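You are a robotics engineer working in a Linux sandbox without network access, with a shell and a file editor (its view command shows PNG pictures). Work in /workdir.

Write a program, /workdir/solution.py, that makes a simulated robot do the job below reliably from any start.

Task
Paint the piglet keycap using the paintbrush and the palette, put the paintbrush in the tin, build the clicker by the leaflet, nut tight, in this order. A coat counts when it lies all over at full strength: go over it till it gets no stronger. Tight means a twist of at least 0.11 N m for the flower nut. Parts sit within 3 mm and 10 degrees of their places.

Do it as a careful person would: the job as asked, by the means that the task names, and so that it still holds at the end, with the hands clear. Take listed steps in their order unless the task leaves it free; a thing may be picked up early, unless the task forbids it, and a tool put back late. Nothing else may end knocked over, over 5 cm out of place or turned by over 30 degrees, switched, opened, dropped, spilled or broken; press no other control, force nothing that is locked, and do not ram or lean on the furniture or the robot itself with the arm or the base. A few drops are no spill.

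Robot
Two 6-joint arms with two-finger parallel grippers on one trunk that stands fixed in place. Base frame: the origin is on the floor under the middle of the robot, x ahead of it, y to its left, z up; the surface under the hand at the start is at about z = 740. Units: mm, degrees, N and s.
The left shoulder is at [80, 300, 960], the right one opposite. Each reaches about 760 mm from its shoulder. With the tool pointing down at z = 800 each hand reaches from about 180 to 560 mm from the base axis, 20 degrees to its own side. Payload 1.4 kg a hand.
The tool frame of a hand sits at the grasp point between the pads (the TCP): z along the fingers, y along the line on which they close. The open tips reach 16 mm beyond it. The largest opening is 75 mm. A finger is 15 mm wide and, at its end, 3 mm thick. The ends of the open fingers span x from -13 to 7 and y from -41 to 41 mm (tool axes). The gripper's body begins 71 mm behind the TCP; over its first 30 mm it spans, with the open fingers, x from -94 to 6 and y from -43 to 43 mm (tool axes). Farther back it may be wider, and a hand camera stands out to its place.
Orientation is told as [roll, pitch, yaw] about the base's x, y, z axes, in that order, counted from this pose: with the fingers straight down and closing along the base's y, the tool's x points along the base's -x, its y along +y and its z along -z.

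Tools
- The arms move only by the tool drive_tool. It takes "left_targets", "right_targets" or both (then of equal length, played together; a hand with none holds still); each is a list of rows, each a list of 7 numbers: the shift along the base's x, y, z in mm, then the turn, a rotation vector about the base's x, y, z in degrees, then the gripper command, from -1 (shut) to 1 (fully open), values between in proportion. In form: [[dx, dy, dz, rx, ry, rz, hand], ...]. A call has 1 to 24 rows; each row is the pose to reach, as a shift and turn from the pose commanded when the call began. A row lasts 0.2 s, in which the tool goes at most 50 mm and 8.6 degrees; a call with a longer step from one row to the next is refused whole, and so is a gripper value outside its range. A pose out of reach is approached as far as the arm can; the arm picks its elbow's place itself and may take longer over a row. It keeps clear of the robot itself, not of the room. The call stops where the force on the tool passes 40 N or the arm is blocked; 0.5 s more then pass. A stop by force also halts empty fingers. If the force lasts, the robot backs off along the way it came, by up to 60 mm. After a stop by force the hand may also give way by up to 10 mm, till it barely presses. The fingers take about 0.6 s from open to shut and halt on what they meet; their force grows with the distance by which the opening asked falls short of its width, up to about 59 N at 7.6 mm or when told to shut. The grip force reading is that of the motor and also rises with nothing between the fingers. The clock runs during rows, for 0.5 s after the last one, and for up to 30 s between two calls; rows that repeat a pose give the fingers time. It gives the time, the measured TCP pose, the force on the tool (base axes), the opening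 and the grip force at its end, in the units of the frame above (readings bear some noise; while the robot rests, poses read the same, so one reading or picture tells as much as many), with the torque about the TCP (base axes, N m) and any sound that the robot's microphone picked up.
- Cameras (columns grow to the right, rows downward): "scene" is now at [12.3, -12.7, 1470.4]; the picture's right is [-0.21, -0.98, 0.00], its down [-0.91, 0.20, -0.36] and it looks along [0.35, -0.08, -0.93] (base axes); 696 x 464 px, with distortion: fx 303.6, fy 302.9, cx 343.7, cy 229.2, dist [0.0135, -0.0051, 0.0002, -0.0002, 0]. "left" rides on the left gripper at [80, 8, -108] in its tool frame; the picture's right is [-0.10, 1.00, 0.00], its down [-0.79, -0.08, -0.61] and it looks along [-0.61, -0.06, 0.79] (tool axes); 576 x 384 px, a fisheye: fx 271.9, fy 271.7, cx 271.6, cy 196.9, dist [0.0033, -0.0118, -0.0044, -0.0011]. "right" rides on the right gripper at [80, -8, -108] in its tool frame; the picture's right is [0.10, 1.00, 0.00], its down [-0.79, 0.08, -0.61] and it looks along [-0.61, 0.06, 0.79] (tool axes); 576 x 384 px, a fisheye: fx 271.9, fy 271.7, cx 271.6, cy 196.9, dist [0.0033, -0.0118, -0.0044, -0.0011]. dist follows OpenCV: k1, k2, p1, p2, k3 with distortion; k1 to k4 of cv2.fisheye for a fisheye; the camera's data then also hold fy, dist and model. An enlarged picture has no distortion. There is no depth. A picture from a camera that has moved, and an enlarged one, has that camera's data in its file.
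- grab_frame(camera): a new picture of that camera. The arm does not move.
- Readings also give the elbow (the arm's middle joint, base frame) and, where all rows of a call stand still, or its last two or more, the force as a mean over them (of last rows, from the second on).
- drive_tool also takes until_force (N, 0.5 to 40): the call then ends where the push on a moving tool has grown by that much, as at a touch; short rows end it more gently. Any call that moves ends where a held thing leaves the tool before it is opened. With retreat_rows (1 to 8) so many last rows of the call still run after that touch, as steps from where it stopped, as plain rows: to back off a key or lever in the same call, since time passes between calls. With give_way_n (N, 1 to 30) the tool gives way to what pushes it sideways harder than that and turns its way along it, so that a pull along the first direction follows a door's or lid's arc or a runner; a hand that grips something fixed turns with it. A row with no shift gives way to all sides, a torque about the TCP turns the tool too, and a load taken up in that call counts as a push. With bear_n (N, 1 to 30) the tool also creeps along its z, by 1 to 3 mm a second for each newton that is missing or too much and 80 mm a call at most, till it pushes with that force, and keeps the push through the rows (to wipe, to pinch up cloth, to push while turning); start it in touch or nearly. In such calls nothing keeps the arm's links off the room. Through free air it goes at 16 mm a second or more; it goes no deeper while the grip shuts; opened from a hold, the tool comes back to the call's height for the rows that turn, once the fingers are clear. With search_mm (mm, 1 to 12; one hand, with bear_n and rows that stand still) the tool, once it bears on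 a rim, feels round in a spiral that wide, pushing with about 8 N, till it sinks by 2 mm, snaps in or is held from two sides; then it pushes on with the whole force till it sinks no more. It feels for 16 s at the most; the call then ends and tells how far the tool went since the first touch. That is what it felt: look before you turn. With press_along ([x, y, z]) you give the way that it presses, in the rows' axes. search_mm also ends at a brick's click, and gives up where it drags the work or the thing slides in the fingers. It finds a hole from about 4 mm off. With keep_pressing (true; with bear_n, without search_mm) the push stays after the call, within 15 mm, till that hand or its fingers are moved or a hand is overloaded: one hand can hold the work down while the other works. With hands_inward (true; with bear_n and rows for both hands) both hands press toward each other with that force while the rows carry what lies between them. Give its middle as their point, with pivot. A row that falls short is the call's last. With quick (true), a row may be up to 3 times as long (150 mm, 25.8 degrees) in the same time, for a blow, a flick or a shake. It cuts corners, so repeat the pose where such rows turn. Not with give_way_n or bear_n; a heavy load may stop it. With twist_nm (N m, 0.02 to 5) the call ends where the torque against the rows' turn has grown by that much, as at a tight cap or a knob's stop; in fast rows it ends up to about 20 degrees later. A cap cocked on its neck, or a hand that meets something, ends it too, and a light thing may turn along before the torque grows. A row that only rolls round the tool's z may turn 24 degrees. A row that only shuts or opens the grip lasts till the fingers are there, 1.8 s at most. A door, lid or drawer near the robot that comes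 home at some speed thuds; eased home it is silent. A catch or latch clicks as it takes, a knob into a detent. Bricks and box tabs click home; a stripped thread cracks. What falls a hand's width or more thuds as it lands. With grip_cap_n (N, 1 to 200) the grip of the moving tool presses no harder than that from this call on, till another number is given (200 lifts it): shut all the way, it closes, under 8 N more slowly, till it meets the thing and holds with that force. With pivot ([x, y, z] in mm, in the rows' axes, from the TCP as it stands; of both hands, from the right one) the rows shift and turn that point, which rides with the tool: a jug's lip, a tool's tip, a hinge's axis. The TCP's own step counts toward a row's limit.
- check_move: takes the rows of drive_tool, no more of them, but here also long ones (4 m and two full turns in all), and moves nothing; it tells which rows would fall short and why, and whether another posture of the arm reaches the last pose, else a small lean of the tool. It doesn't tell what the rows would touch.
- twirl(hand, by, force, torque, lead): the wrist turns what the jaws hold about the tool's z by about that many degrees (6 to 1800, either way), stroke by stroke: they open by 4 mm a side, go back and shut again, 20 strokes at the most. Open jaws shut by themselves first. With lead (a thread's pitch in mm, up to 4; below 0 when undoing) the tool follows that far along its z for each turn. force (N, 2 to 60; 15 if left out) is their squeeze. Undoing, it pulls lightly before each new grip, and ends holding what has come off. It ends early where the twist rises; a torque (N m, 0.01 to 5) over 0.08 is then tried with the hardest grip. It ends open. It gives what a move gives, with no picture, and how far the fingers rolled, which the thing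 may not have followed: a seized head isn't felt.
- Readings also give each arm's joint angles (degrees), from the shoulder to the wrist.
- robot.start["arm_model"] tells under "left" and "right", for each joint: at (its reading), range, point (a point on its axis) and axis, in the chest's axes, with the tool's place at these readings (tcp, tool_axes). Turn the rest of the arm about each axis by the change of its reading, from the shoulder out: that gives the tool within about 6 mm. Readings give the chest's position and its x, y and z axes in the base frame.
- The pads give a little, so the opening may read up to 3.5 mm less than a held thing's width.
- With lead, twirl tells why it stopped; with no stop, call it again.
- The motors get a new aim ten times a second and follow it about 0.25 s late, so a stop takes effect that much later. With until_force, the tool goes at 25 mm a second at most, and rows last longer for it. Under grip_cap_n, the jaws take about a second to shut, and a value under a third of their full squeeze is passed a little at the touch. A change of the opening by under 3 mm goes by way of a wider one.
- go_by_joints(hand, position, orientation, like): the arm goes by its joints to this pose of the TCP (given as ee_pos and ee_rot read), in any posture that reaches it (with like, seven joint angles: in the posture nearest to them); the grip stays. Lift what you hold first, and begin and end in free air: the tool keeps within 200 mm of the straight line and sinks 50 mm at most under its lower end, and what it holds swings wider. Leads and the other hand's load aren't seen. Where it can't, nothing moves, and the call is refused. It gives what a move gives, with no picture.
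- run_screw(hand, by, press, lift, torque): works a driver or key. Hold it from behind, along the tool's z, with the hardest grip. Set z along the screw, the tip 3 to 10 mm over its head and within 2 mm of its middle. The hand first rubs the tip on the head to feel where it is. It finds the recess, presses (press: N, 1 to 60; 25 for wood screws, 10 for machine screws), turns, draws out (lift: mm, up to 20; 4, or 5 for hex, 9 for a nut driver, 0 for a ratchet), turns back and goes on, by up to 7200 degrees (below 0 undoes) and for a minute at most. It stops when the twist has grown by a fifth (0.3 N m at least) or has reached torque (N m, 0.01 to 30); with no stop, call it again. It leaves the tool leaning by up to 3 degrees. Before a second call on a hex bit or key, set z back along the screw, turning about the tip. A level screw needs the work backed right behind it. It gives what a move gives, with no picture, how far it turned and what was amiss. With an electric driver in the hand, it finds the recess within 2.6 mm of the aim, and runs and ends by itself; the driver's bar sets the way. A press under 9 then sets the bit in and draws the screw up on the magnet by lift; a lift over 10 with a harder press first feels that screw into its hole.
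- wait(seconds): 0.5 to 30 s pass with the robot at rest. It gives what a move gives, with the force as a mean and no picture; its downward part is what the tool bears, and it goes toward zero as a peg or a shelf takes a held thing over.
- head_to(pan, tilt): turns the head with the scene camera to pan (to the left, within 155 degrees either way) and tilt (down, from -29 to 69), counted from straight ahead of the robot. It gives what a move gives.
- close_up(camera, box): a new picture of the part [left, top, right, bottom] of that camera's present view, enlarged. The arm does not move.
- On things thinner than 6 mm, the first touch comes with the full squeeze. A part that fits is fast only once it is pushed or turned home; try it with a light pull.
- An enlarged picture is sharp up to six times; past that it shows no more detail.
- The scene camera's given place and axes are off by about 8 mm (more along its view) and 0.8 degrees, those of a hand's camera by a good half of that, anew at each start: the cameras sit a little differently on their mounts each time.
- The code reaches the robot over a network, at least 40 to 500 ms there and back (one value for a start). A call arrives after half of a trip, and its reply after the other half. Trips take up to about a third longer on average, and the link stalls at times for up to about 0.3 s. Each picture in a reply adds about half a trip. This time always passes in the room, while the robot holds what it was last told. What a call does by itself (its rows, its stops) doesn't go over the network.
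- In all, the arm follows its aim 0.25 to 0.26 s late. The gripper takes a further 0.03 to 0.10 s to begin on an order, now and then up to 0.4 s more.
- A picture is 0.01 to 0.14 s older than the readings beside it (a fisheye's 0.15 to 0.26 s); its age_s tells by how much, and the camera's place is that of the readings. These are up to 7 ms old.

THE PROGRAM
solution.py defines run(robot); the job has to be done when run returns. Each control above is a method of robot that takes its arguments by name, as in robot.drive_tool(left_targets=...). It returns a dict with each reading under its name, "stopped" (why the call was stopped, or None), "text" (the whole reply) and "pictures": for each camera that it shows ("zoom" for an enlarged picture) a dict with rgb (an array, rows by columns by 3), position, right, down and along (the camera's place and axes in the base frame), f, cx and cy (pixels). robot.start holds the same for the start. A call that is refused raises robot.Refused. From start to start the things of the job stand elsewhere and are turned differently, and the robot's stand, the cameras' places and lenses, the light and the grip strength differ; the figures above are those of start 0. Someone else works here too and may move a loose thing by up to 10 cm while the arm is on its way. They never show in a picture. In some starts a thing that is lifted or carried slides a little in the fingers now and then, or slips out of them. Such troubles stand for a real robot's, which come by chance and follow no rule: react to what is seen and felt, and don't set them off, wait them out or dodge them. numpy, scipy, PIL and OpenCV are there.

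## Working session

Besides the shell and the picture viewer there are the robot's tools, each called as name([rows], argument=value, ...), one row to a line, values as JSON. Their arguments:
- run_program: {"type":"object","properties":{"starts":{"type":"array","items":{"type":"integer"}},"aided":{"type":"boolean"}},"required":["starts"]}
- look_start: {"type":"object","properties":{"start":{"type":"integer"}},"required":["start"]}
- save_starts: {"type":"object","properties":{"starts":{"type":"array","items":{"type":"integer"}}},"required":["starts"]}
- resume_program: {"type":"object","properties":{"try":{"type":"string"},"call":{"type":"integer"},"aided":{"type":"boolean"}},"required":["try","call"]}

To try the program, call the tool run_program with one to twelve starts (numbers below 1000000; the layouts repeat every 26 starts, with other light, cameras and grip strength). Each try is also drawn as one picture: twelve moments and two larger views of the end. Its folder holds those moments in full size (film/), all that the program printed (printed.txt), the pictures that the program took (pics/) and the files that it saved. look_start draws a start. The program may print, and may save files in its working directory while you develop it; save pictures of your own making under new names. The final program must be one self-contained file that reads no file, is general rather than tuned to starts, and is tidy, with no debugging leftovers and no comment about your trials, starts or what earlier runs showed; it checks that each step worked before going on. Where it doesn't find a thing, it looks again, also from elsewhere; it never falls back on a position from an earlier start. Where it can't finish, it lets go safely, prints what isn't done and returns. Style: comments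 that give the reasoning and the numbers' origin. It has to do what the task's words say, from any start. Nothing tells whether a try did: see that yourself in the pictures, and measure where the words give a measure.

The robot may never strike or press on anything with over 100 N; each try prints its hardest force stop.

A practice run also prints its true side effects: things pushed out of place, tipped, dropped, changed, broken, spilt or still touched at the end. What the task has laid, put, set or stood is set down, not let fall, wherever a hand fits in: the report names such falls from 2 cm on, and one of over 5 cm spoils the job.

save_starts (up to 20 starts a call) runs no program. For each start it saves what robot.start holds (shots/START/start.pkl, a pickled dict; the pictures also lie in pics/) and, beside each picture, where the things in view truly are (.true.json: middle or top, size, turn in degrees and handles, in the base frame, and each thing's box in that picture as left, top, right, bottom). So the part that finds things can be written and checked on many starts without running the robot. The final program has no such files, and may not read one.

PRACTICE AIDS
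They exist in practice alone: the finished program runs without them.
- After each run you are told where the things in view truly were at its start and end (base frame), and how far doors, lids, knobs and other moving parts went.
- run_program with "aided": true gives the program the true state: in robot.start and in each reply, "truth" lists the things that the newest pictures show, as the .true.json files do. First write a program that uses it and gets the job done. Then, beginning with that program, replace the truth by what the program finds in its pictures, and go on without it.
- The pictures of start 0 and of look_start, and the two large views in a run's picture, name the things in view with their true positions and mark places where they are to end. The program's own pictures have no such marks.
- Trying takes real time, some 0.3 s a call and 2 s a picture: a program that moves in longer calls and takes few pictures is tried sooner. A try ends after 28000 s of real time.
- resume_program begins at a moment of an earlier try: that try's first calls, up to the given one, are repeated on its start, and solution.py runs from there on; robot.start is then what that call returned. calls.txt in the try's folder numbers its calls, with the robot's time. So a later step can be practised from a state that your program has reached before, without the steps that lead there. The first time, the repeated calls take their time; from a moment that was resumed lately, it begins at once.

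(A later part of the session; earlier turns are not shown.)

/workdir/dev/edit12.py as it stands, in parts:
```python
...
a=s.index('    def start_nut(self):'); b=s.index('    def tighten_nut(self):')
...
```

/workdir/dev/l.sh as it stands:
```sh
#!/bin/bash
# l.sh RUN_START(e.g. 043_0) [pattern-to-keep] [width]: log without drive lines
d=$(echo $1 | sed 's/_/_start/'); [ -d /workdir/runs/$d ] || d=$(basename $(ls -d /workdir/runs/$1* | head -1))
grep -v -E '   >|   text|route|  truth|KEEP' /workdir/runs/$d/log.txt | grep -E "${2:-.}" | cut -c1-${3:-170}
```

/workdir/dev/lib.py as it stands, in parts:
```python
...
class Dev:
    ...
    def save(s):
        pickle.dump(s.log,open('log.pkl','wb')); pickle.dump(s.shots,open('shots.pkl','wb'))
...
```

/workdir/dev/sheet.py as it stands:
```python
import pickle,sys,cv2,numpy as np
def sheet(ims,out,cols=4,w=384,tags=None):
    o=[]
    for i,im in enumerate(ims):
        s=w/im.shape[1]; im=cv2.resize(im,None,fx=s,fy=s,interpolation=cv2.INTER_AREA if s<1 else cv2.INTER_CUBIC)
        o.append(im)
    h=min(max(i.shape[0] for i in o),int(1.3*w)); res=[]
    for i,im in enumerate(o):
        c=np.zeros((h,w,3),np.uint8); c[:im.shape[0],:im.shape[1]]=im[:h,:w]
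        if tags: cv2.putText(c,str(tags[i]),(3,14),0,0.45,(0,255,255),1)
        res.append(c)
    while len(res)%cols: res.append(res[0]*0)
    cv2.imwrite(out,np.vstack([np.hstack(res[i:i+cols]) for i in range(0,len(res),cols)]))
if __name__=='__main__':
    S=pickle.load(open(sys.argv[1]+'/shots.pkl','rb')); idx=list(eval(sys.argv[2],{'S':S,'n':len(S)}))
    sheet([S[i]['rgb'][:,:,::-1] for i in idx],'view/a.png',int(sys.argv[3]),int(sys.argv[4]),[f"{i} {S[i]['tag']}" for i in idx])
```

```bash
cd /workdir; for s in 15 13 6 5 3; do echo == $s; dev/l.sh 053_$s '\] (part left (hen|cow|panda|piglet)|pressed|hover|TROUBLE)' 150 | head -60 | grep -v nowhere; done
```

```text
== 15
[481 842] hover cover [ 0.15  0.21 43.14 -0.12  0.16  0.26] 
[506 873] hover nut [  -0.28   -0.53   41.73   -0.13   -0.21 -104.94] 
[649 1200] hover hen [ 0.27  0.45 44.87  0.18  0.11 -0.17] 
[652 1206] pressed hen False 37.72 
[663 1223] hover hen [ 0.36 -0.08 44.34 -0.07  0.06  0.02] 
[666 1229] pressed hen True 30.48 
[669 1232] part left hen 0.83 236 [-0.18 -0.09  1.2   0.09  0.39 -0.04] #259
[688 1266] hover cow [-0.81  1.06 43.34  0.16 -0.04 -0.2 ] 
[691 1272] pressed cow True 31.08 
[694 1274] part left cow 0.81 163 [-0.11 -0.58  0.8   0.09  0.23 -0.3 ] #267
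[712 1307] hover panda [ 0.42 -0.12 46.1  -0.19  0.07  0.01] 
[715 1313] pressed panda True 31.21 
[718 1316] part left panda 0.96 224 [ 0.19 -0.63  1.26  0.23  0.22 -0.12] #275
[736 1350] hover piglet [-0.35 -0.33 45.27  0.1  -0.2  -0.19] 
[739 1356] pressed piglet True 31.23 
[742 1359] part left piglet 0.59 114 [-2.91 -0.27 -4.55  0.07 -0.73  0.31] #283
[742 1359] TROUBLE click the piglet on the piglet has not stayed on its seat 
== 13
[411 840] hover cover [-0.11  0.54 43.41  0.05  0.14 -0.1 ] 
[438 893] hover nut [ -0.07  -0.01  42.17   0.     0.08 -89.85] 
[587 1294] hover hen [ 0.12  0.58 44.18  0.02 -0.16 -0.02] 
[590 1300] pressed hen True 31.06 
[593 1304] part left hen 0.88 250 [ 0.03  0.41  0.17  0.07 -0.06 -0.1 ] #218
[628 1377] hover cow [ 0.04  0.2  45.69  0.01  0.08 -0.22] 
[631 1384] pressed cow True 32.73 
[634 1388] part left cow 0.79 159 [-1.41  0.35  1.49  0.    0.25 -0.25] #231
[651 1417] hover panda [-0.22 -0.27 45.06  0.01  0.09 -0.04] 
[654 1424] pressed panda True 31.20 
[657 1427] part left panda 0.96 223 [0.76 0.04 0.62 0.3  0.02 0.04] #239
[672 1453] hover piglet [ 0.56  0.26 45.6   0.24 -0.03 -0.09] 
[675 1460] pressed piglet True 30.29 
[678 1464] part left piglet 0.42 82 [-5.27 -0.24  4.22  0.51  1.63 -0.15] #247
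[678 1464] TROUBLE click the piglet on the piglet has not stayed on its seat 
== 6
[500 903] hover cover [ 0.34 -0.49 42.25 -0.07  0.13 -0.02] 
[525 940] hover nut [-0.2  -0.48 41.86 -0.   -0.16 60.28] 
[537 966] TROUBLE put the nut on the nut has missed the stud 
[547 979] hover nut [-0.11 -0.33 41.95  0.09  0.14 60.  ] 
[680 1299] TROUBLE click the hen on the hen has been moved 
[700 1332] hover hen [ 0.67 -0.1  45.31 -0.05 -0.22  0.03] 
[703 1338] pressed hen False 36.66 
[711 1348] hover hen [-0.27  0.08 45.55 -0.13  0.27 -0.1 ] 
[714 1354] pressed hen True 29.97 
[717 1358] part left hen 0.81 229 [-0.69  0.88  1.14  0.19 -0.03 -0.14] #260
[761 1444] hover cow [-0.61 -0.38 45.2   0.05  0.04  0.03] 
[764 1450] pressed cow True 29.81 
[767 1453] part left cow 0.82 165 [-0.92  1.31  0.62 -0.16  0.24  0.07] #273
[787 1485] hover panda [-0.14  0.79 45.49 -0.01 -0.04 -0.  ] 
[790 1491] pressed panda True 29.94 
[793 1494] part left panda 0.90 209 [ 0.82  0.23  0.45  0.32 -0.11  0.1 ] #281
[831 1556] hover piglet [-0.09 -0.3  46.97 -0.01 -0.1  -0.11] 
[834 1562] pressed piglet False 35.89 
[845 1579] hover piglet [-0.18 -0.49 43.03  0.03 -0.04 -0.28] 
[848 1585] pressed piglet True 29.02 
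[851 1588] part left piglet 0.57 110 [ 7.1   0.47 -4.12  1.1   0.12 -0.66] #298
[851 1588] TROUBLE click the piglet on the piglet has not stayed on its seat 
== 5
[482 886] hover cover [-0.15 -0.27 43.46 -0.18  0.17  0.13] 
[492 899] TROUBLE put the nut on the nut has been moved 
[513 935] hover nut [-0.64  0.76 41.32  0.23 -0.04 74.97] 
[659 1275] hover hen [ 0.29  0.47 44.18  0.24 -0.02 -0.09] 
[662 1281] pressed hen True 30.59 
[665 1284] part left hen 0.86 245 [-0.8   0.45  1.73  0.29 -0.04 -0.01] #258
[701 1345] hover cow [-0.12  0.52 44.69  0.26 -0.01 -0.03] 
[704 1351] pressed cow True 30.64 
[707 1354] part left cow 0.81 163 [-0.22  0.47  1.16  0.21  0.11 -0.16] #271
[726 1388] hover panda [ 0.04 -0.2  45.41  0.09 -0.18  0.14] 
[729 1394] pressed panda True 29.87 
[732 1397] part left panda 0.96 223 [-1.4   0.23  0.51  0.32  0.13  0.08] #279
[752 1429] hover piglet [ 0.99  1.29 44.44  0.15 -0.36 -0.17] 
[755 1435] pressed piglet False 35.08 
[763 1446] hover piglet [-0.06  0.35 44.76  0.03 -0.02  0.15] 
[766 1452] pressed piglet True 28.63 
[769 1456] part left piglet 0.94 181 [-0.8   0.44 -1.34  0.45 -0.01 -0.07] #291
== 3
[469 847] hover cover [ 1.43  0.76 43.65 -0.03 -0.26 -0.04] 
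[471 850] TROUBLE put the cover on the cover has caught on the switches 
[481 865] hover cover [-0.21  0.43 43.27 -0.13 -0.09 -0.08] 
[507 906] hover nut [ 0.07 -0.6  43.01 -0.23  0.04 30.03] 
[519 933] TROUBLE put the nut on the nut has missed the stud 
[531 950] hover nut [-0.15 -0.77 41.87  0.05  0.09 29.88] 
[675 1282] hover hen [ 0.01 -0.6  43.8  -0.03  0.03 -0.23] 
[678 1288] pressed hen True 30.10 
[681 1291] part left hen 0.88 249 [ 0.25  0.89 -0.01 -0.06 -0.12 -0.17] #248
[717 1355] hover cow [-1.1   0.43 43.41  0.13  0.27  0.04] 
[720 1361] pressed cow False 37.89 
[728 1372] hover cow [-0.22  0.1  44.34 -0.01 -0.12  0.1 ] 
[731 1378] pressed cow False 37.24 
[732 1381] TROUBLE click the cow on the cow does not click on 
[742 1395] hover cow [ 0.49 -0.09 45.19 -0.2  -0.06 -0.07] 
[745 1401] pressed cow False 37.87 
[753 1412] hover cow [-0.17  0.17 43.81 -0.2   0.14 -0.03] 
[756 1418] pressed cow False 37.00 
[757 1421] TROUBLE click the cow on the cow does not click on 
[768 1437] hover cow [ 1.61 -0.14 45.97  0.   -0.04 -0.03] 
[771 1443] pressed cow False 37.72 
[778 1452] hover cow [ 0.54 -0.25 45.99 -0.02 -0.02 -0.21] 
[781 1458] pressed cow False 37.28 
[782 1461] TROUBLE click the cow on the cow does not click on 
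[793 1477] hover cow [-0.06  0.33 43.74 -0.05  0.16  0.1 ] 
[796 1483] pressed cow False 38.02 
[804 1494] hover cow [-0.06 -0.53 45.53 -0.05 -0.    0.13] 
[807 1500] pressed cow False 37.30 
[808 1503] TROUBLE click the cow on the cow does not click on 
[816 1513] hover cow [-0.38 -0.3  44.54 -0.06  0.23  0.22] 
[819 1519] pressed cow False 38.03 
[830 1536] hover cow [-0.54  0.05 44.01 -0.09 -0.   -0.05] 
[833 1543] pressed cow False 37.09 
[834 1545] TROUBLE click the cow on the cow does not click on 
[842 1555] hover cow [ 0.44 -0.09 43.84  0.06  0.01 -0.1 ] 
[845 1561] pressed cow False 37.74 
[856 1579] hover cow [ 0.49  0.51 46.74 -0.02 -0.14  0.26] 
[859 1585] pressed cow False 37.36 
[860 1587] TROUBLE click the cow on the cow does not click on 
[868 1597] hover cow [-0.23  0.08 45.25  0.    0.28  0.02] 
[871 1603] pressed cow False 37.51 
[879 1614] hover cow [ 0.21 -0.58 44.64 -0.3  -0.21 -0.09] 
[882 1620] pressed cow False 36.94 
[883 1623] TROUBLE click the cow on the cow does not click on 
[894 1639] hover cow [-0.12  0.8  45.18  0.03 -0.06  0.01] 
[897 1646] pressed cow False 38.09 
[908 1663] hover cow [-0.3   0.01 44.09  0.01  0.21  0.03] 
[911 1669] pressed cow True 30.72 
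[914 1673] part left cow 0.75 151 [ 0.77  0.79 -0.23 -1.07  0.22  0.29] #321
[933 1705] hover panda [-0.28  0.48 45.15 -0.11  0.09 -0.02] 
[936 1711] pressed panda True 29.45 
[939 1714] part left panda 0.79 185 [ 1.41 -0.7  -0.26 -0.24  0.34 -0.46] #329
[978 1783] hover piglet [ 0.99 -0.43 46.22 -0.05 -0.19  0.1 ] 
[981 1789] pressed piglet True 29.67 
[984 1792] part left piglet 0.73 140 [ 3.15  0.18 -0.68 -0.07 -0.21  1.73] #342
```

```bash
cd /workdir; cat dev/d.py | head -30; python3 dev/d.py 053_15 '281-283' 3 500; cp view/a.png view/b.png; python3 dev/d.py 053_13 '245-247' 3 500; cp view/a.png view/c.png;  python3 dev/d.py 053_6 '296-298' 3 500; python3 -c "
from PIL import Image
ims=[Image.open(f'view/{n}.png') for n in 'bca']
W=max(i.width for i in ims); im=Image.new('RGB',(W,sum(i.height for i in ims))); y=0
for i in ims: im.paste(i,(0,y)); y+=i.height
im.save('view/a.png')"
```

```text
"""python3 dev/d.py RUN 'n,n,n-m' cols width : sheet of dbg pictures"""
import sys,glob,cv2,os
sys.path.insert(0,'/workdir/dev')
from sheet import sheet
run=glob.glob('/workdir/runs/'+(sys.argv[1].replace('_','_start') if '_' in sys.argv[1] else sys.argv[1]+'*'))[0]; fs=[]
for p in sys.argv[2].split(','):
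    if p[0].isdigit():
        a,*b=p.split('-')
        for n in range(int(a),int(b[0] if b else a)+1): fs+=glob.glob(f'{run}/dbg/{n:03d}_*')
    else: fs+=sorted(glob.glob(f'{run}/dbg/*{p}*'))
sheet([cv2.imread(f) for f in fs],'/workdir/view/a.png',int(sys.argv[3]),int(sys.argv[4]),[os.path.basename(f)[:-4] for f in fs])
```

View /workdir/view/a.png

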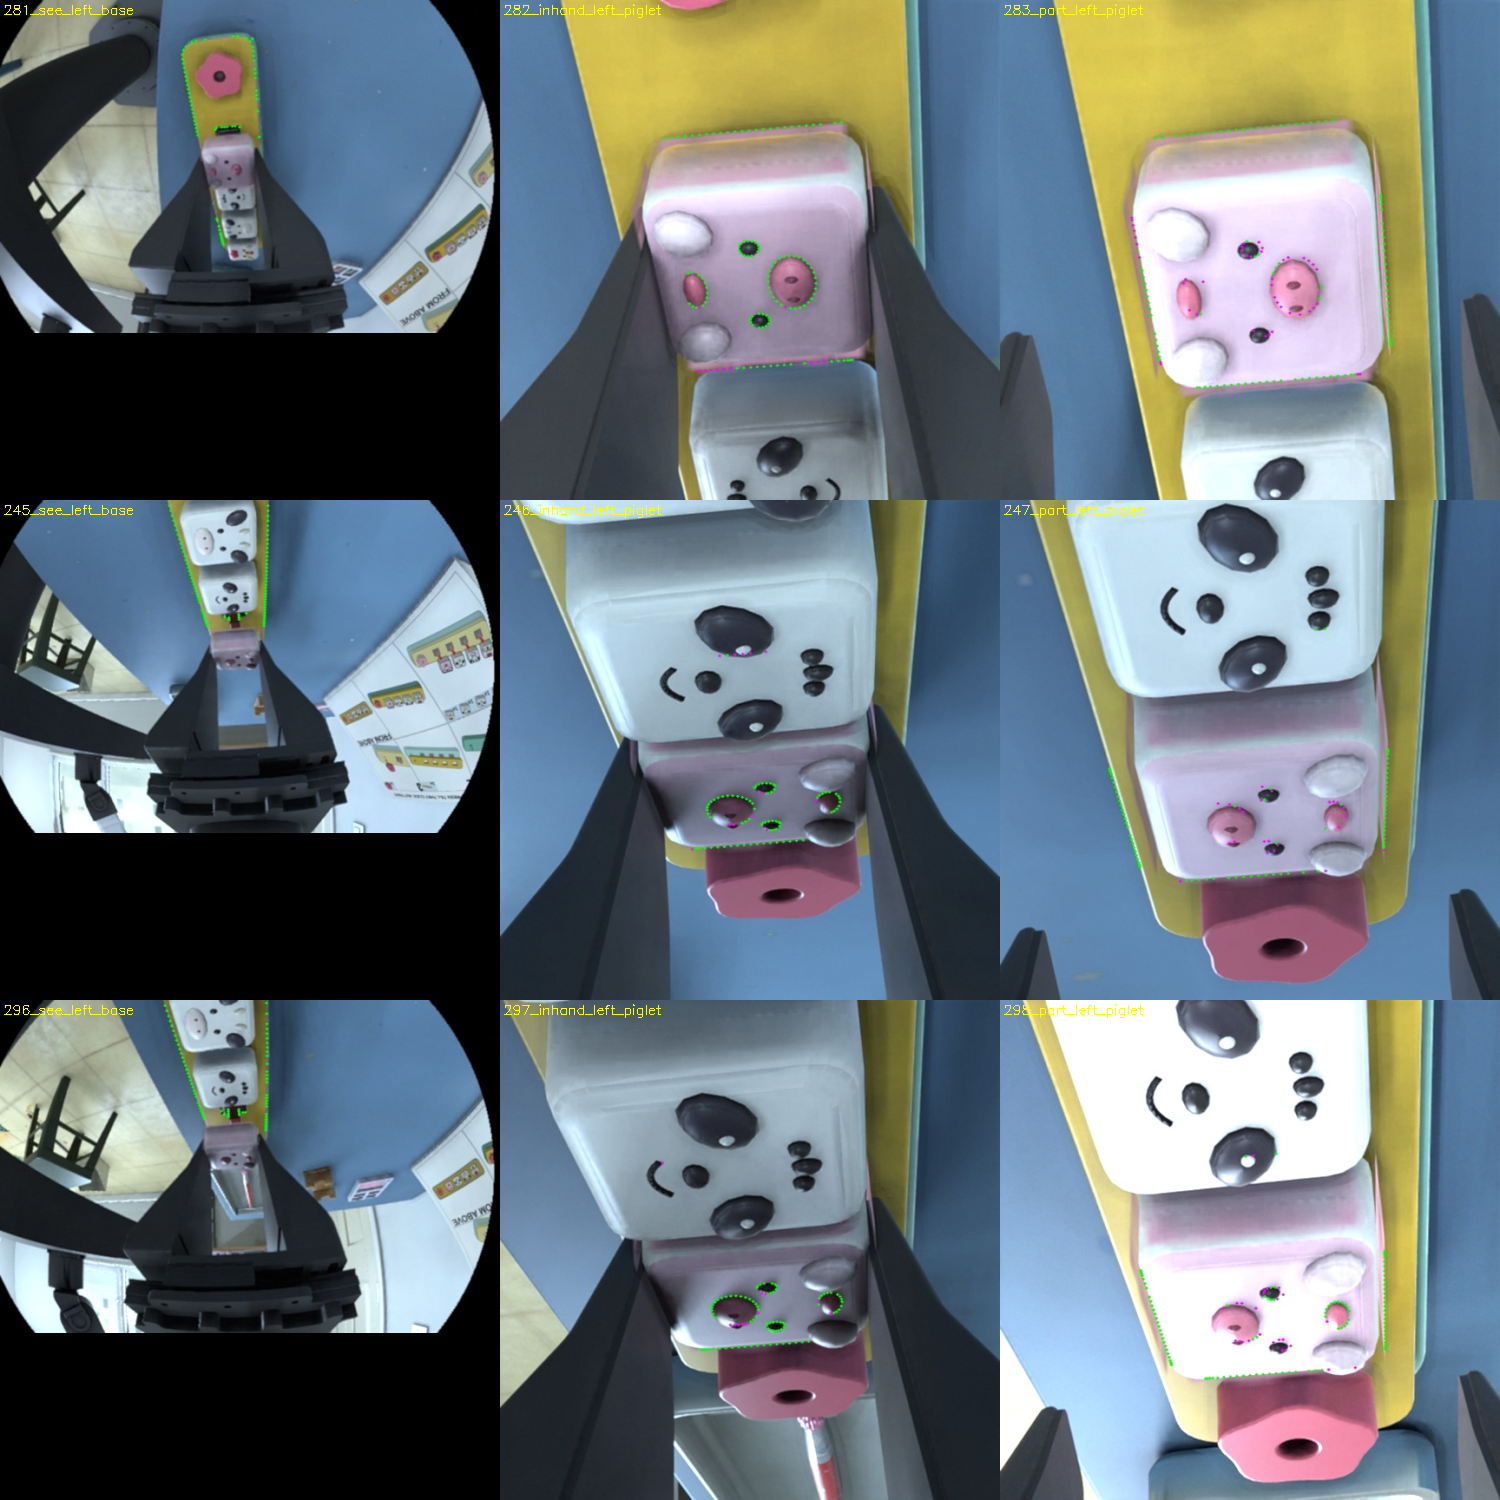

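```bash
cd /workdir/src; cat p3_vision.py | sed -n 1,260p
```

```text
# ---------------------------------------------------------------------------------------------
# Pictures: search by colour, then fit the outline to a fraction of a pixel
# ---------------------------------------------------------------------------------------------

TABLE_RGB = np.array([85.0, 122.0, 160.0], np.float32)

# Hues as (ln red/green, ln blue/green), counted from the table's, in the scene camera. The hand
# cameras show all hues a third stronger.
HUES = {"table": (0, 0), "white": (0.21, -0.17), "pink": (0.55, -0.03), "rose": (0.9, -0.01),
        "red": (1.4, -0.08), "green": (-0.07, -0.27), "yellow": (0.4, -1.0), "wood": (0.5, -0.52)}
HAND_SATURATION = 1.33


class View:
    """One picture, balanced so that the table has the same colour in every light.

    `usual` is the table's colour in that camera's first picture, for pictures without table.
    """

    def __init__(self, data, saturation=1.0, usual=None):
        self.f, self.fy = data["f"], data.get("fy", data["f"])
        self.middle = np.array([data["cx"], data["cy"]]) - 0.5      # pixel centres are at .5
        self.model, self.dist = data.get("model"), data.get("dist")
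        left, _, right = np.linalg.svd(np.array([data["right"], data["down"], data["along"]]).T)
        self.given = at(*data["position"])
        self.given[:3, :3] = left @ right
        rgb = np.asarray(data["rgb"], np.float32)
        few = rgb[::4, ::4].reshape(-1, 3)
        # The table is the bluest large area in any picture of the work.
        blueness = np.log((few[:, 2] + 15) / (few[:, 0] + 15)) - (few[:, 1] > 1.05 * few[:, 2])
        table = few[np.abs(blueness - np.percentile(blueness, 95, method="nearest")) < 0.08]
        self.table = np.maximum(np.median(table, axis=0), 20)
        if usual is not None:
            change = np.log(self.table / usual)
            if np.ptp(change) > 0.2 or abs(change.mean()) > 0.45:
                self.table = usual
        self.rgb = rgb * (TABLE_RGB / self.table)
        self.saturation = saturation
        self.size = np.array(rgb.shape[1::-1])

    def project(self, points):
        """Pixels of points given in the camera's frame."""
        flat, k = points[..., :2], self.dist
        if self.model == "fisheye":
            off = norm(flat) + 1e-9
            angle = np.arctan2(off, points[..., 2])
            held = np.minimum(angle, 1.5) ** 2
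            flat = flat * (angle * np.polyval([*k[::-1], 1], held) / off)[..., None]
        else:
            flat = flat / np.maximum(points[..., 2:], 1.0)
            if self.model:
                held = np.minimum(norm(flat) ** 2, 2.5)[..., None]
                flat = flat * (1 + held * (k[0] + held * k[1]))
        return flat * (self.f, self.fy) + self.middle

    def shows(self, pixels, margin=3):
        return ((pixels > margin) & (pixels < self.size - 1 - margin)).all(-1)

    def sample(self, pixels):
        return cv2.remap(self.rgb, pixels.astype(np.float32), None, cv2.INTER_LINEAR)

    def plan(self, pose, half, step):
        """The xy plane of `pose` (camera's frame) seen square on: rows along x, columns y."""
        x, y = np.meshgrid(*(np.arange(-h, h + 1e-6, step) for h in half), indexing="ij")
        points = np.stack([x, y, 0 * x], -1)
        return self.sample(self.project(apply(pose, points))), points

    def colours(self, rgb):
        """Each pixel's nearest hue; what is too dark to tell (the robot, holes) has no name."""
        log = (np.log(rgb + 4) - np.log(TABLE_RGB + 4)) / self.saturation
        red, blue = log[..., 0] - log[..., 1], log[..., 2] - log[..., 1]
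        nearest = np.argmin([np.hypot(red - r, blue - b) for r, b in HUES.values()], 0)
        names = np.array(list(HUES))[nearest]
        return np.where(rgb.max(-1) < np.where(names == "white", 75, 45), "", names)


def search(view, camera, kind, middle, half, count, lift=0.0):
    """Places on the table, best first, that have the thing's colours with table all round.

    The table round it tells a thing from its drawing on the leaflet. Hidden pixels count
    neither way.
    """
    step, band = (3.0, 15.0) if kind.size[0] * kind.size[1] > 9000 else (2.0, 10.0)
    height = lift + min(0.7 * kind.size[2], 16)
    rgb, points = view.plan(inv(camera) @ at(*middle, TABLE_Z + height), half, step)
    names = view.colours(rgb)
    table = (names == "table").astype(np.float32)
    maps = [np.isin(names, colours) - table for *_, colours in kind.patches]
    reach = int((norm(kind.size[:2]) / 2 + band) / step) + 1
    grid = np.stack(np.meshgrid(*[np.arange(-reach, reach + 1) * step] * 2, indexing="ij"), -1)
    best, best_yaw = np.full(names.shape, -1.0), np.zeros(names.shape)
    for yaw in kind.yaws:
        local, score = grid @ rz(yaw)[:2, :2], 0
        for (length, width, x, _), colour_map in zip(kind.patches, maps):
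            outside = (np.abs(local - (x, 0)) - (length / 2, width / 2)).max(-1)
            inner, outer = outside < 0, (outside > step) & (outside < band + step)
            if not kind.size[2]:
                outer &= local[..., 0] < x + length / 2     # the leaflet goes on behind its foot
            weights = (0.6 * inner / inner.sum() - 0.4 * outer / outer.sum()) / len(maps)
            score += cv2.filter2D(colour_map, -1, weights.astype(np.float32),
                                  borderType=cv2.BORDER_CONSTANT)
        best_yaw[score > best] = yaw
        best = np.maximum(best, score)
    for _ in range(count):
        peak = np.unravel_index(best.argmax(), best.shape)
        if best[peak] < 0.35:
            return
        yield up(lift) @ on_table(*(middle + points[peak][:2]), best_yaw[peak])
        best[norm(points - points[peak]) < max(25, 0.4 * kind.size.max())] = -1


class Fit:
    """A thing's pose in the camera's frame, found by laying its outline on the picture's edges.

    `spread` is how far the true pose may lie from the guess (six numbers, the thing's axes).
    `screens` are convex solids in the camera's frame that may hide a part of the thing.
    `share` is the part of the visible outline that was found, `seen` the part that is visible.
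    """

    def __init__(self, view, shape, guess, spread, reach=4.0, screens=()):
        self.view, self.shape, self.pose = view, shape, guess
        self.share, self.seen, self.count = 0.0, 0.0, 0
        self.covariance = np.diag(np.square(spread))
        scale = view.f / norm(apply(guess, shape.sections[:, 0])).min()         # pixels a mm
        last = max(2.5, 0.6 * scale)
        reaches = [max(last, reach * scale)]
        while reaches[-1] > last:
            reaches.append(max(last, 0.62 * reaches[-1]))
        prior = np.diag(1 / np.square(spread))
        for round_, pixels in enumerate(reaches + [last]):
            if round_ % 3 == 0 or round_ == len(reaches):
                hidden = self.hidden_layers(screens, scale)
            points, normals, edges, visible = self.find_edges(pixels, hidden)
            if len(points) < 8:
                return
            for _ in range(3):
                miss, slope = self.misses(points, normals, edges)
                typical = max(0.4, 1.5 * np.median(np.abs(miss)), (pixels - last) / 4)
                # Neighbouring pieces err alike, so all of them count as some 30 measurements.
                weight = min(1, 30 / len(points)) / (typical ** 2 + miss ** 2)
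                information = slope.T @ (slope * weight[:, None]) + prior
                pull = slope.T @ (weight * miss) + prior @ gap(guess, self.pose)
                self.pose = self.pose @ to_pose(-np.linalg.solve(information, pull))
        self.count = int((np.abs(miss) < 0.35 * last).sum())
        self.share, self.seen = self.count / visible, visible / len(shape.layers)
        self.covariance = np.linalg.inv(information)
        self.debug = points, edges, miss  #D

    def hidden_layers(self, screens, scale):
        """For each pixel, the highest layer that covers it."""
        layers = np.zeros(self.view.size[::-1], np.uint8)
        solids = [(apply(self.pose, points), layer) for points, layer in self.shape.solids if layer]
        solids += [(points, 99) for points in screens]
        for points, layer in sorted(solids, key=lambda solid: solid[1]):
            hull = cv2.convexHull(np.clip(self.view.project(points), -9000, 9000).astype(np.int32))
            cv2.fillConvexPoly(layers, hull, layer)
            cv2.polylines(layers, [hull], True, layer, int(4 + scale * (3 if layer == 99 else 1)))
        return layers

    def find_edges(self, reach, hidden):
        """For each visible piece, the strongest step of its contrast across the outline."""
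        view, shape = self.view, self.shape
        sight = shape.sections.mean(1) - inv(self.pose)[:3, 3]
        outward = np.cross(sight, shape.directions)
        outermost = np.einsum("nkc,nc->nk", shape.sections, outward).argmax(1)
        points = shape.sections[np.arange(len(sight)), outermost]
        pixels = view.project(apply(self.pose, points))
        along = unit(view.project(apply(self.pose, points + 0.05 * shape.directions)) - pixels)
        column, row = np.clip(pixels, 0, view.size - 1).astype(int).T
        visible = view.shows(pixels) & (hidden[row, column] <= shape.layers)
        if visible.sum() < 8:
            return (), (), (), 0
        points, pixels, along = points[visible], pixels[visible], along[visible]
        normals = np.c_[-along[:, 1], along[:, 0]]
        step = max(0.5, reach / 24)
        offsets = np.arange(-int(reach / step) - 6, int(reach / step) + 7) * step
        across = pixels[:, None] + offsets[:, None] * normals[:, None]
        rgb = sum(view.sample(across + k * 2 * step * along[:, None]) for k in (-1, 0, 1)) / 3
        profile = np.einsum("nkc,nmc->nkm", rgb, shape.contrasts[visible]).min(2)
        drop = -gaussian_filter1d(profile, 2.0, axis=1, order=1, mode="nearest")
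        drop[~view.shows(across, 2)] = 0
        peak = (drop * np.exp(-0.5 * (offsets / reach) ** 2))[:, 6:-6].argmax(1) + 6
        before, top, after = (drop[np.arange(len(peak)), peak + k] for k in (-1, 0, 1))
        found = (top > 1.0) & (top >= before) & (top >= after)
        offset = offsets[peak] + step * (before - after) / np.minimum(
            2 * (before - 2 * top + after), -1e-6)
        edges = pixels + offset[:, None] * normals
        return points[found], normals[found], edges[found], visible.sum()

    def misses(self, points, normals, edges):
        """Pixels by which each piece misses its edge, and how that changes with the pose."""
        def miss_of(moved):
            return ((self.view.project(apply(self.pose, moved)) - edges) * normals).sum(1)

        miss = miss_of(points)
        slope = np.stack([miss_of(points + 0.01 * axis) - miss for axis in np.eye(3)], 1) / 0.01
        return miss, np.c_[slope, np.radians(np.cross(points, slope))]


def read_face(view, pose):
    """The animal on the cap at `pose` (camera's frame), the face's turn and how well it matches."""
    def details(picture):
        return (cv2.GaussianBlur(picture, (0, 0), 3) - cv2.GaussianBlur(picture, (0, 0), 16)).ravel()

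    rgb, points = view.plan(pose @ up(CAP_HEIGHT + 0.6), (12, 12), 0.25)
    # A mark is darker than what lies round it, and no wider than 9 mm; a shadow is wider.
    ground = cv2.morphologyEx(cv2.GaussianBlur(rgb[..., 1], (0, 0), 2), cv2.MORPH_CLOSE,
                              cv2.getStructuringElement(cv2.MORPH_ELLIPSE, (37, 37)))
    ink, matches = details(np.maximum(1 - rgb[..., 1] / (ground + 1), 0)), []
    for animal, angle in itertools.product(CAPS, (0, 90, 180, 270)):
        drawing = np.zeros(ground.shape, np.float32)
        for x, y, a, b, slant, _, strength in face_marks(animal):
            local = apply(inv(rz(angle) @ at(x, y, 0) @ rz(slant)), points)
            drawing[norm(local[..., :2] / (a, b)) < 1] = strength
        matches.append((np.nan_to_num(np.corrcoef(ink, details(drawing))[0, 1]), animal, angle))
    match, animal, angle = max(matches)
    return animal, angle, match


def ferrule_ends(view, pose):
    """Where the grey ferrule of the brush near `pose` meets the red handle and the wet tuft.

    Each is a point in the camera's frame, or None if it does not show. The brush's outline
    alone tells too little of its place lengthwise.
    """
    line = pose @ at(*FERRULE[0]) @ ry(2.5)
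    rgb, points = view.plan(line, (44, 2), 0.2)
    rise = gaussian_filter1d(np.median(rgb @ HANDLE, 1), 4, order=1, mode="nearest")
    x = points[:, 0, 0]
    handle = (-rise * (np.abs(x) < 22)).argmax()
    tuft = (rise * (np.abs(x - x[handle] - 33) < 7)).argmax()
    ferrule_ends.debug = x[handle], x[tuft], rise[handle], rise[tuft]  #D
    # These edges rise by 6 to 14 a sample; a dry tuft's rises by 2 at most.
    return [apply(line, (x[end], 0, 0)) if abs(rise[end]) > 3.5 else None for end in (handle, tuft)]


def identify(view, name, kinds, guesses, spread, screens):
    """Fit a place that `search` found in each way that the thing may lie; the name and best fit.

    Caps are told apart by their faces, so the name may be that of another cap.
    """
    reach = 8 if kinds[name].size.max() > 100 else 5
    if name in CAPS:
        body = max((Fit(view, BLANK_CAP, guesses[0] @ rz(angle), spread, reach, screens)
                    for angle in (0, -20, 20)), key=lambda fit: fit.share)
        animal, angle, match = read_face(view, body.pose)
        fit = Fit(view, kinds[animal].shape, body.pose @ rz(angle), spread, 1.5, screens)
        fit.match = match  #D
        if match < 0.6:
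            fit.share = 0.0
        return animal, fit
    fits = [Fit(view, kinds[name].shape, guess, spread, reach, screens) for guess in guesses]
    identify.shares = [round(fit.share, 2) for fit in fits]  #D
    return name, max(fits, key=lambda fit: fit.share)
```

```bash
cd /workdir; awk '/STEP click the cow/{c++} c>=1' runs/053_start3/log.txt | grep -v '> drive\|route' | sed -n 1,75p | cut -c1-230
```

```text
[681 1291] STEP click the cow on 
[681 1291] relay cow -inf 17.11 [500. 120. 740.   0.   0. -30.] ('left', Grasp(width=29, height=7, tip=2, x=0, yaw=270, lean=0)) 
[683 1297] see left cow share 0.82 seen 1.00 chi 1 [-1.28  0.74  0.64 -0.12  0.13  0.19] [0.11 0.12 0.28 0.25 0.31 0.16] #249
[685 1299] see left cow share 0.84 seen 1.00 chi 1 [-0.17 -0.33  0.25  0.1   0.13  0.03] [0.11 0.11 0.26 0.21 0.25 0.15] #250
[687 1304] at grasp left cow [ -0.   -0.6  17.6   0.    0.  -90. ] [ 0.04 -0.53 -0.55 -0.15 -0.04 -0.25] 
[690 1307] in hand left cow 0.87 106 [ 0.05  0.47  0.52 -0.56 -0.02  0.53] [0.07 0.07 0.1  0.15 0.29 0.23] [ -0.19   0.05 -16.51  -0.43  -0.46  90.53] #251
[693 1316] in hand left cow 0.83 101 [0.01 0.02 0.01 0.38 0.02 0.  ] [0.07 0.07 0.1  0.16 0.29 0.23] [ -0.21   0.06 -16.5   -0.15  -0.14  90.54] #252
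[698 1323] see left cow share 0.70 seen 1.00 chi 0 [ 1.06 -0.06  0.34 -0.12 -0.02  0.39] [0.11 0.14 0.28 0.24 0.28 0.16] #253
[700 1328] see left cow share 0.86 seen 1.00 chi 3 [-0.62 -1.64  0.52  0.22 -0.11 -0.35] [0.15 0.11 0.27 0.24 0.2  0.16] #254
[702 1330] see left cow share 0.86 seen 1.00 chi 3 [-0.27  0.35  0.75  0.21  0.05  0.09] [0.19 0.11 0.27 0.25 0.21 0.21] #255
[704 1335] at grasp left cow [ -6.27   0.    19.06   0.   -30.     0.  ] [ 0.02  1.01  0.67  0.06 -0.18 -0.22] 
[707 1338] in hand left cow 0.82 126 [-1.3   0.07  0.37 -0.13 -0.37  0.01] [0.36 0.09 0.17 0.32 0.23 0.37] [ -4.43   0.07 -17.33  -0.13  29.63   0.04] #256
[709 1342] see left base share 0.69 seen 0.26 chi 6 [-1.35 -0.55 -2.2  -0.69 -0.34  0.02] [0.32 0.29 0.35 0.58 0.31 0.14] #257
[711 1344] in hand left cow 0.76 116 [-1.94 -0.    0.87 -0.47  0.53  0.16] [0.55 0.14 0.24 0.47 0.31 0.51] [ -5.69   0.07 -15.59  -0.55  30.15   0.33] #258
[712 1344] see left base share 0.71 seen 0.16 chi 1 [-0.18  0.28 -0.26  0.22 -0.11  0.  ] [0.23 0.3  0.39 0.69 0.25 0.14] #259
[717 1355] hover cow [-1.1   0.43 43.41  0.13  0.27  0.04] 
[717 1355]   truth cow [396.0, -83.0, 790.0] -44.00 1 [782.0, 798.0] | est 
[717 1355]   truth base [423.0, -109.0, 759.0] -44.00 0 [740.0, 778.0] | est [ 416.45 -119.51  -45.45]
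[719 1359] in hand left cow 0.70 106 [-0.54 -0.01  0.27 -0.18  0.13 -0.03] [0.47 0.11 0.2  0.38 0.25 0.38] [ -6.02   0.07 -15.09  -0.73  30.28   0.35] #260
[719 1359] height [ 6.3  -0.36 37.89 -0.24 -1.6   0.01] 
[719 1359]   truth cow [401.0, -89.0, 785.0] -44.00 2 [777.0, 793.0] | est 
[719 1359]   truth base [423.0, -109.0, 759.0] -44.00 0 [740.0, 778.0] | est [ 416.45 -119.51  -45.45]
[720 1361] pressed cow False 37.89 
[723 1366] see left base share 0.84 seen 0.29 chi 9 [ 1.35 -0.53 -0.92 -0.96  0.34 -0.05] [0.43 0.24 0.43 0.49 0.34 0.13] #261
[725 1367] in hand left cow 0.76 116 [ 0.26 -0.08 -0.15 -0.16  0.08 -0.04] [0.5  0.12 0.22 0.43 0.28 0.42] [ -5.87  -0.02 -15.35  -0.91  30.37   0.34] #262
[726 1367] see left base share 0.77 seen 0.16 chi 3 [-0.52 -0.8   0.   -0.39  0.01 -0.08] [0.23 0.28 0.38 0.63 0.24 0.13] #263
[728 1372] hover cow [-0.22  0.1  44.34 -0.01 -0.12  0.1 ] 
[728 1372]   truth cow [397.0, -83.0, 791.0] -44.00 2 [783.0, 799.0] | est 
[728 1372]   truth base [423.0, -109.0, 759.0] -44.00 0 [740.0, 778.0] | est [ 416.52 -119.14  -45.36]
[730 1376] in hand left cow 0.73 111 [ 0.65 -0.05 -0.27 -0.15 -0.1   0.08] [0.46 0.1  0.2  0.37 0.25 0.38] [ -5.44  -0.07 -15.9   -1.03  30.28   0.46] #264
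[730 1376] height [10.59 -1.02 37.24 -0.35 -2.31  0.08] 
[730 1376]   truth cow [403.0, -91.0, 786.0] -44.00 3 [777.0, 794.0] | est 
[730 1376]   truth base [423.0, -109.0, 759.0] -44.00 0 [740.0, 778.0] | est [ 416.52 -119.14  -45.36]
[731 1378] pressed cow False 37.24 
[732 1381] TROUBLE click the cow on the cow does not click on 
[733 1382] STEP click the cow on 
[735 1384] see left base share 0.86 seen 0.30 chi 4 [ 1.13 -0.48 -0.53 -0.54  0.23 -0.06] [0.45 0.24 0.45 0.48 0.35 0.14] #265
[737 1386] in hand left cow 0.74 112 [-0.95  0.13  0.43  0.35  0.05 -0.15] [0.45 0.11 0.2  0.36 0.25 0.36] [ -6.04   0.06 -15.05  -0.73  30.33   0.23] #266
[738 1386] see left base share 0.74 seen 0.15 chi 2 [-0.73  0.03 -0.21  0.33 -0.08  0.03] [0.24 0.3  0.38 0.69 0.24 0.13] #267
[742 1395] hover cow [ 0.49 -0.09 45.19 -0.2  -0.06 -0.07] 
[742 1395]   truth cow [396.0, -84.0, 792.0] -44.00 1 [784.0, 800.0] | est 
[742 1395]   truth base [423.0, -109.0, 759.0] -44.00 0 [740.0, 778.0] | est [ 416.62 -119.05  -45.33]
[744 1399] in hand left cow 0.73 111 [-0.17  0.03  0.03  0.11  0.05  0.12] [0.46 0.11 0.2  0.38 0.26 0.38] [ -6.17   0.09 -14.92  -0.59  30.38   0.31] #268
[744 1399] height [ 5.98 -1.21 37.87 -0.19 -1.51 -0.01] 
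[744 1399]   truth cow [400.0, -89.0, 785.0] -44.00 2 [777.0, 793.0] | est 
[744 1399]   truth base [423.0, -109.0, 759.0] -44.00 0 [740.0, 778.0] | est [ 416.62 -119.05  -45.33]
[745 1401] pressed cow False 37.87 
[748 1406] see left base share 0.90 seen 0.32 chi 6 [ 1.28 -0.32 -0.51 -0.77  0.17 -0.05] [0.45 0.24 0.44 0.47 0.35 0.13] #269
[750 1407] in hand left cow 0.76 116 [ 0.17 -0.13 -0.07 -0.41  0.15  0.11] [0.43 0.1  0.19 0.36 0.23 0.36] [ -6.06  -0.04 -15.07  -0.96  30.53   0.52] #270
[751 1407] see left base share 0.79 seen 0.16 chi 2 [-0.94 -0.17 -0.13  0.18  0.03 -0.08] [0.23 0.28 0.37 0.66 0.24 0.13] #271
[753 1412] hover cow [-0.17  0.17 43.81 -0.2   0.14 -0.03] 
[753 1412]   truth cow [397.0, -83.0, 790.0] -44.00 2 [783.0, 798.0] | est 
[753 1412]   truth base [423.0, -109.0, 759.0] -44.00 0 [740.0, 778.0] | est [ 416.66 -119.07  -45.23]
[755 1416] in hand left cow 0.74 112 [ 0.83 -0.   -0.31 -0.   -0.2   0.06] [0.5  0.11 0.22 0.39 0.26 0.4 ] [ -5.5   -0.04 -15.76  -0.95  30.33   0.58] #272
[755 1416] height [ 9.72 -0.6  37.   -0.41 -2.36  0.03] 
[755 1416]   truth cow [403.0, -91.0, 785.0] -44.00 3 [777.0, 794.0] | est 
[755 1416]   truth base [423.0, -109.0, 759.0] -44.00 0 [740.0, 778.0] | est [ 416.66 -119.07  -45.23]
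[756 1418] pressed cow False 37.00 
[757 1421] TROUBLE click the cow on the cow does not click on 
[758 1422] STEP click the cow on 
[760 1424] see left base share 0.89 seen 0.29 chi 10 [ 1.46  0.54 -0.6  -0.68  0.37  0.09] [0.45 0.25 0.46 0.49 0.37 0.14] #273
[762 1426] in hand left cow 0.78 119 [-0.72  0.03  0.23  0.22  0.14 -0.21] [0.48 0.12 0.21 0.4  0.27 0.4 ] [ -6.    -0.02 -15.19  -0.8   30.47   0.31] #274
[763 1426] see left base share 0.74 seen 0.16 chi 2 [-0.86  0.4   0.15  0.34 -0.03  0.05] [0.23 0.28 0.36 0.64 0.23 0.14] #275
[768 1437] hover cow [ 1.61 -0.14 45.97  0.   -0.04 -0.03] 
[768 1437]   truth cow [397.0, -85.0, 793.0] -44.00 2 [785.0, 801.0] | est 
[768 1437]   truth base [423.0, -109.0, 759.0] -44.00 0 [740.0, 778.0] | est [ 416.08 -119.63  -45.35]
[770 1441] in hand left cow 0.76 116 [ 0.09 -0.    0.01 -0.19 -0.03  0.25] [0.42 0.1  0.18 0.35 0.23 0.37] [ -5.92  -0.02 -15.23  -0.92  30.44   0.61] #276
[770 1441] height [ 7.34 -1.14 37.72 -0.29 -1.47  0.27] 
[770 1441]   truth cow [401.0, -90.0, 785.0] -44.00 2 [777.0, 793.0] | est 
[770 1441]   truth base [423.0, -109.0, 759.0] -44.00 0 [740.0, 778.0] | est [ 416.08 -119.63  -45.35]
[771 1443] pressed cow False 37.72 
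[774 1448] see left base share 0.90 seen 0.29 chi 4 [ 0.93 -0.56 -0.49 -0.62  0.32 -0.02] [0.41 0.24 0.44 0.49 0.35 0.14] #277
[776 1449] in hand left cow 0.75 114 [-0.65  0.01  0.23  0.05  0.14 -0.07] [0.44 0.11 0.19 0.38 0.25 0.38] [ -6.36  -0.01 -14.7   -0.89  30.59   0.53] #278
[777 1449] see left base share 0.74 seen 0.16 chi 2 [-0.64 -0.4  -0.11  0.03 -0.03 -0.09] [0.22 0.28 0.36 0.66 0.21 0.13] #279
[778 1452] hover cow [ 0.54 -0.25 45.99 -0.02 -0.02 -0.21] 
```

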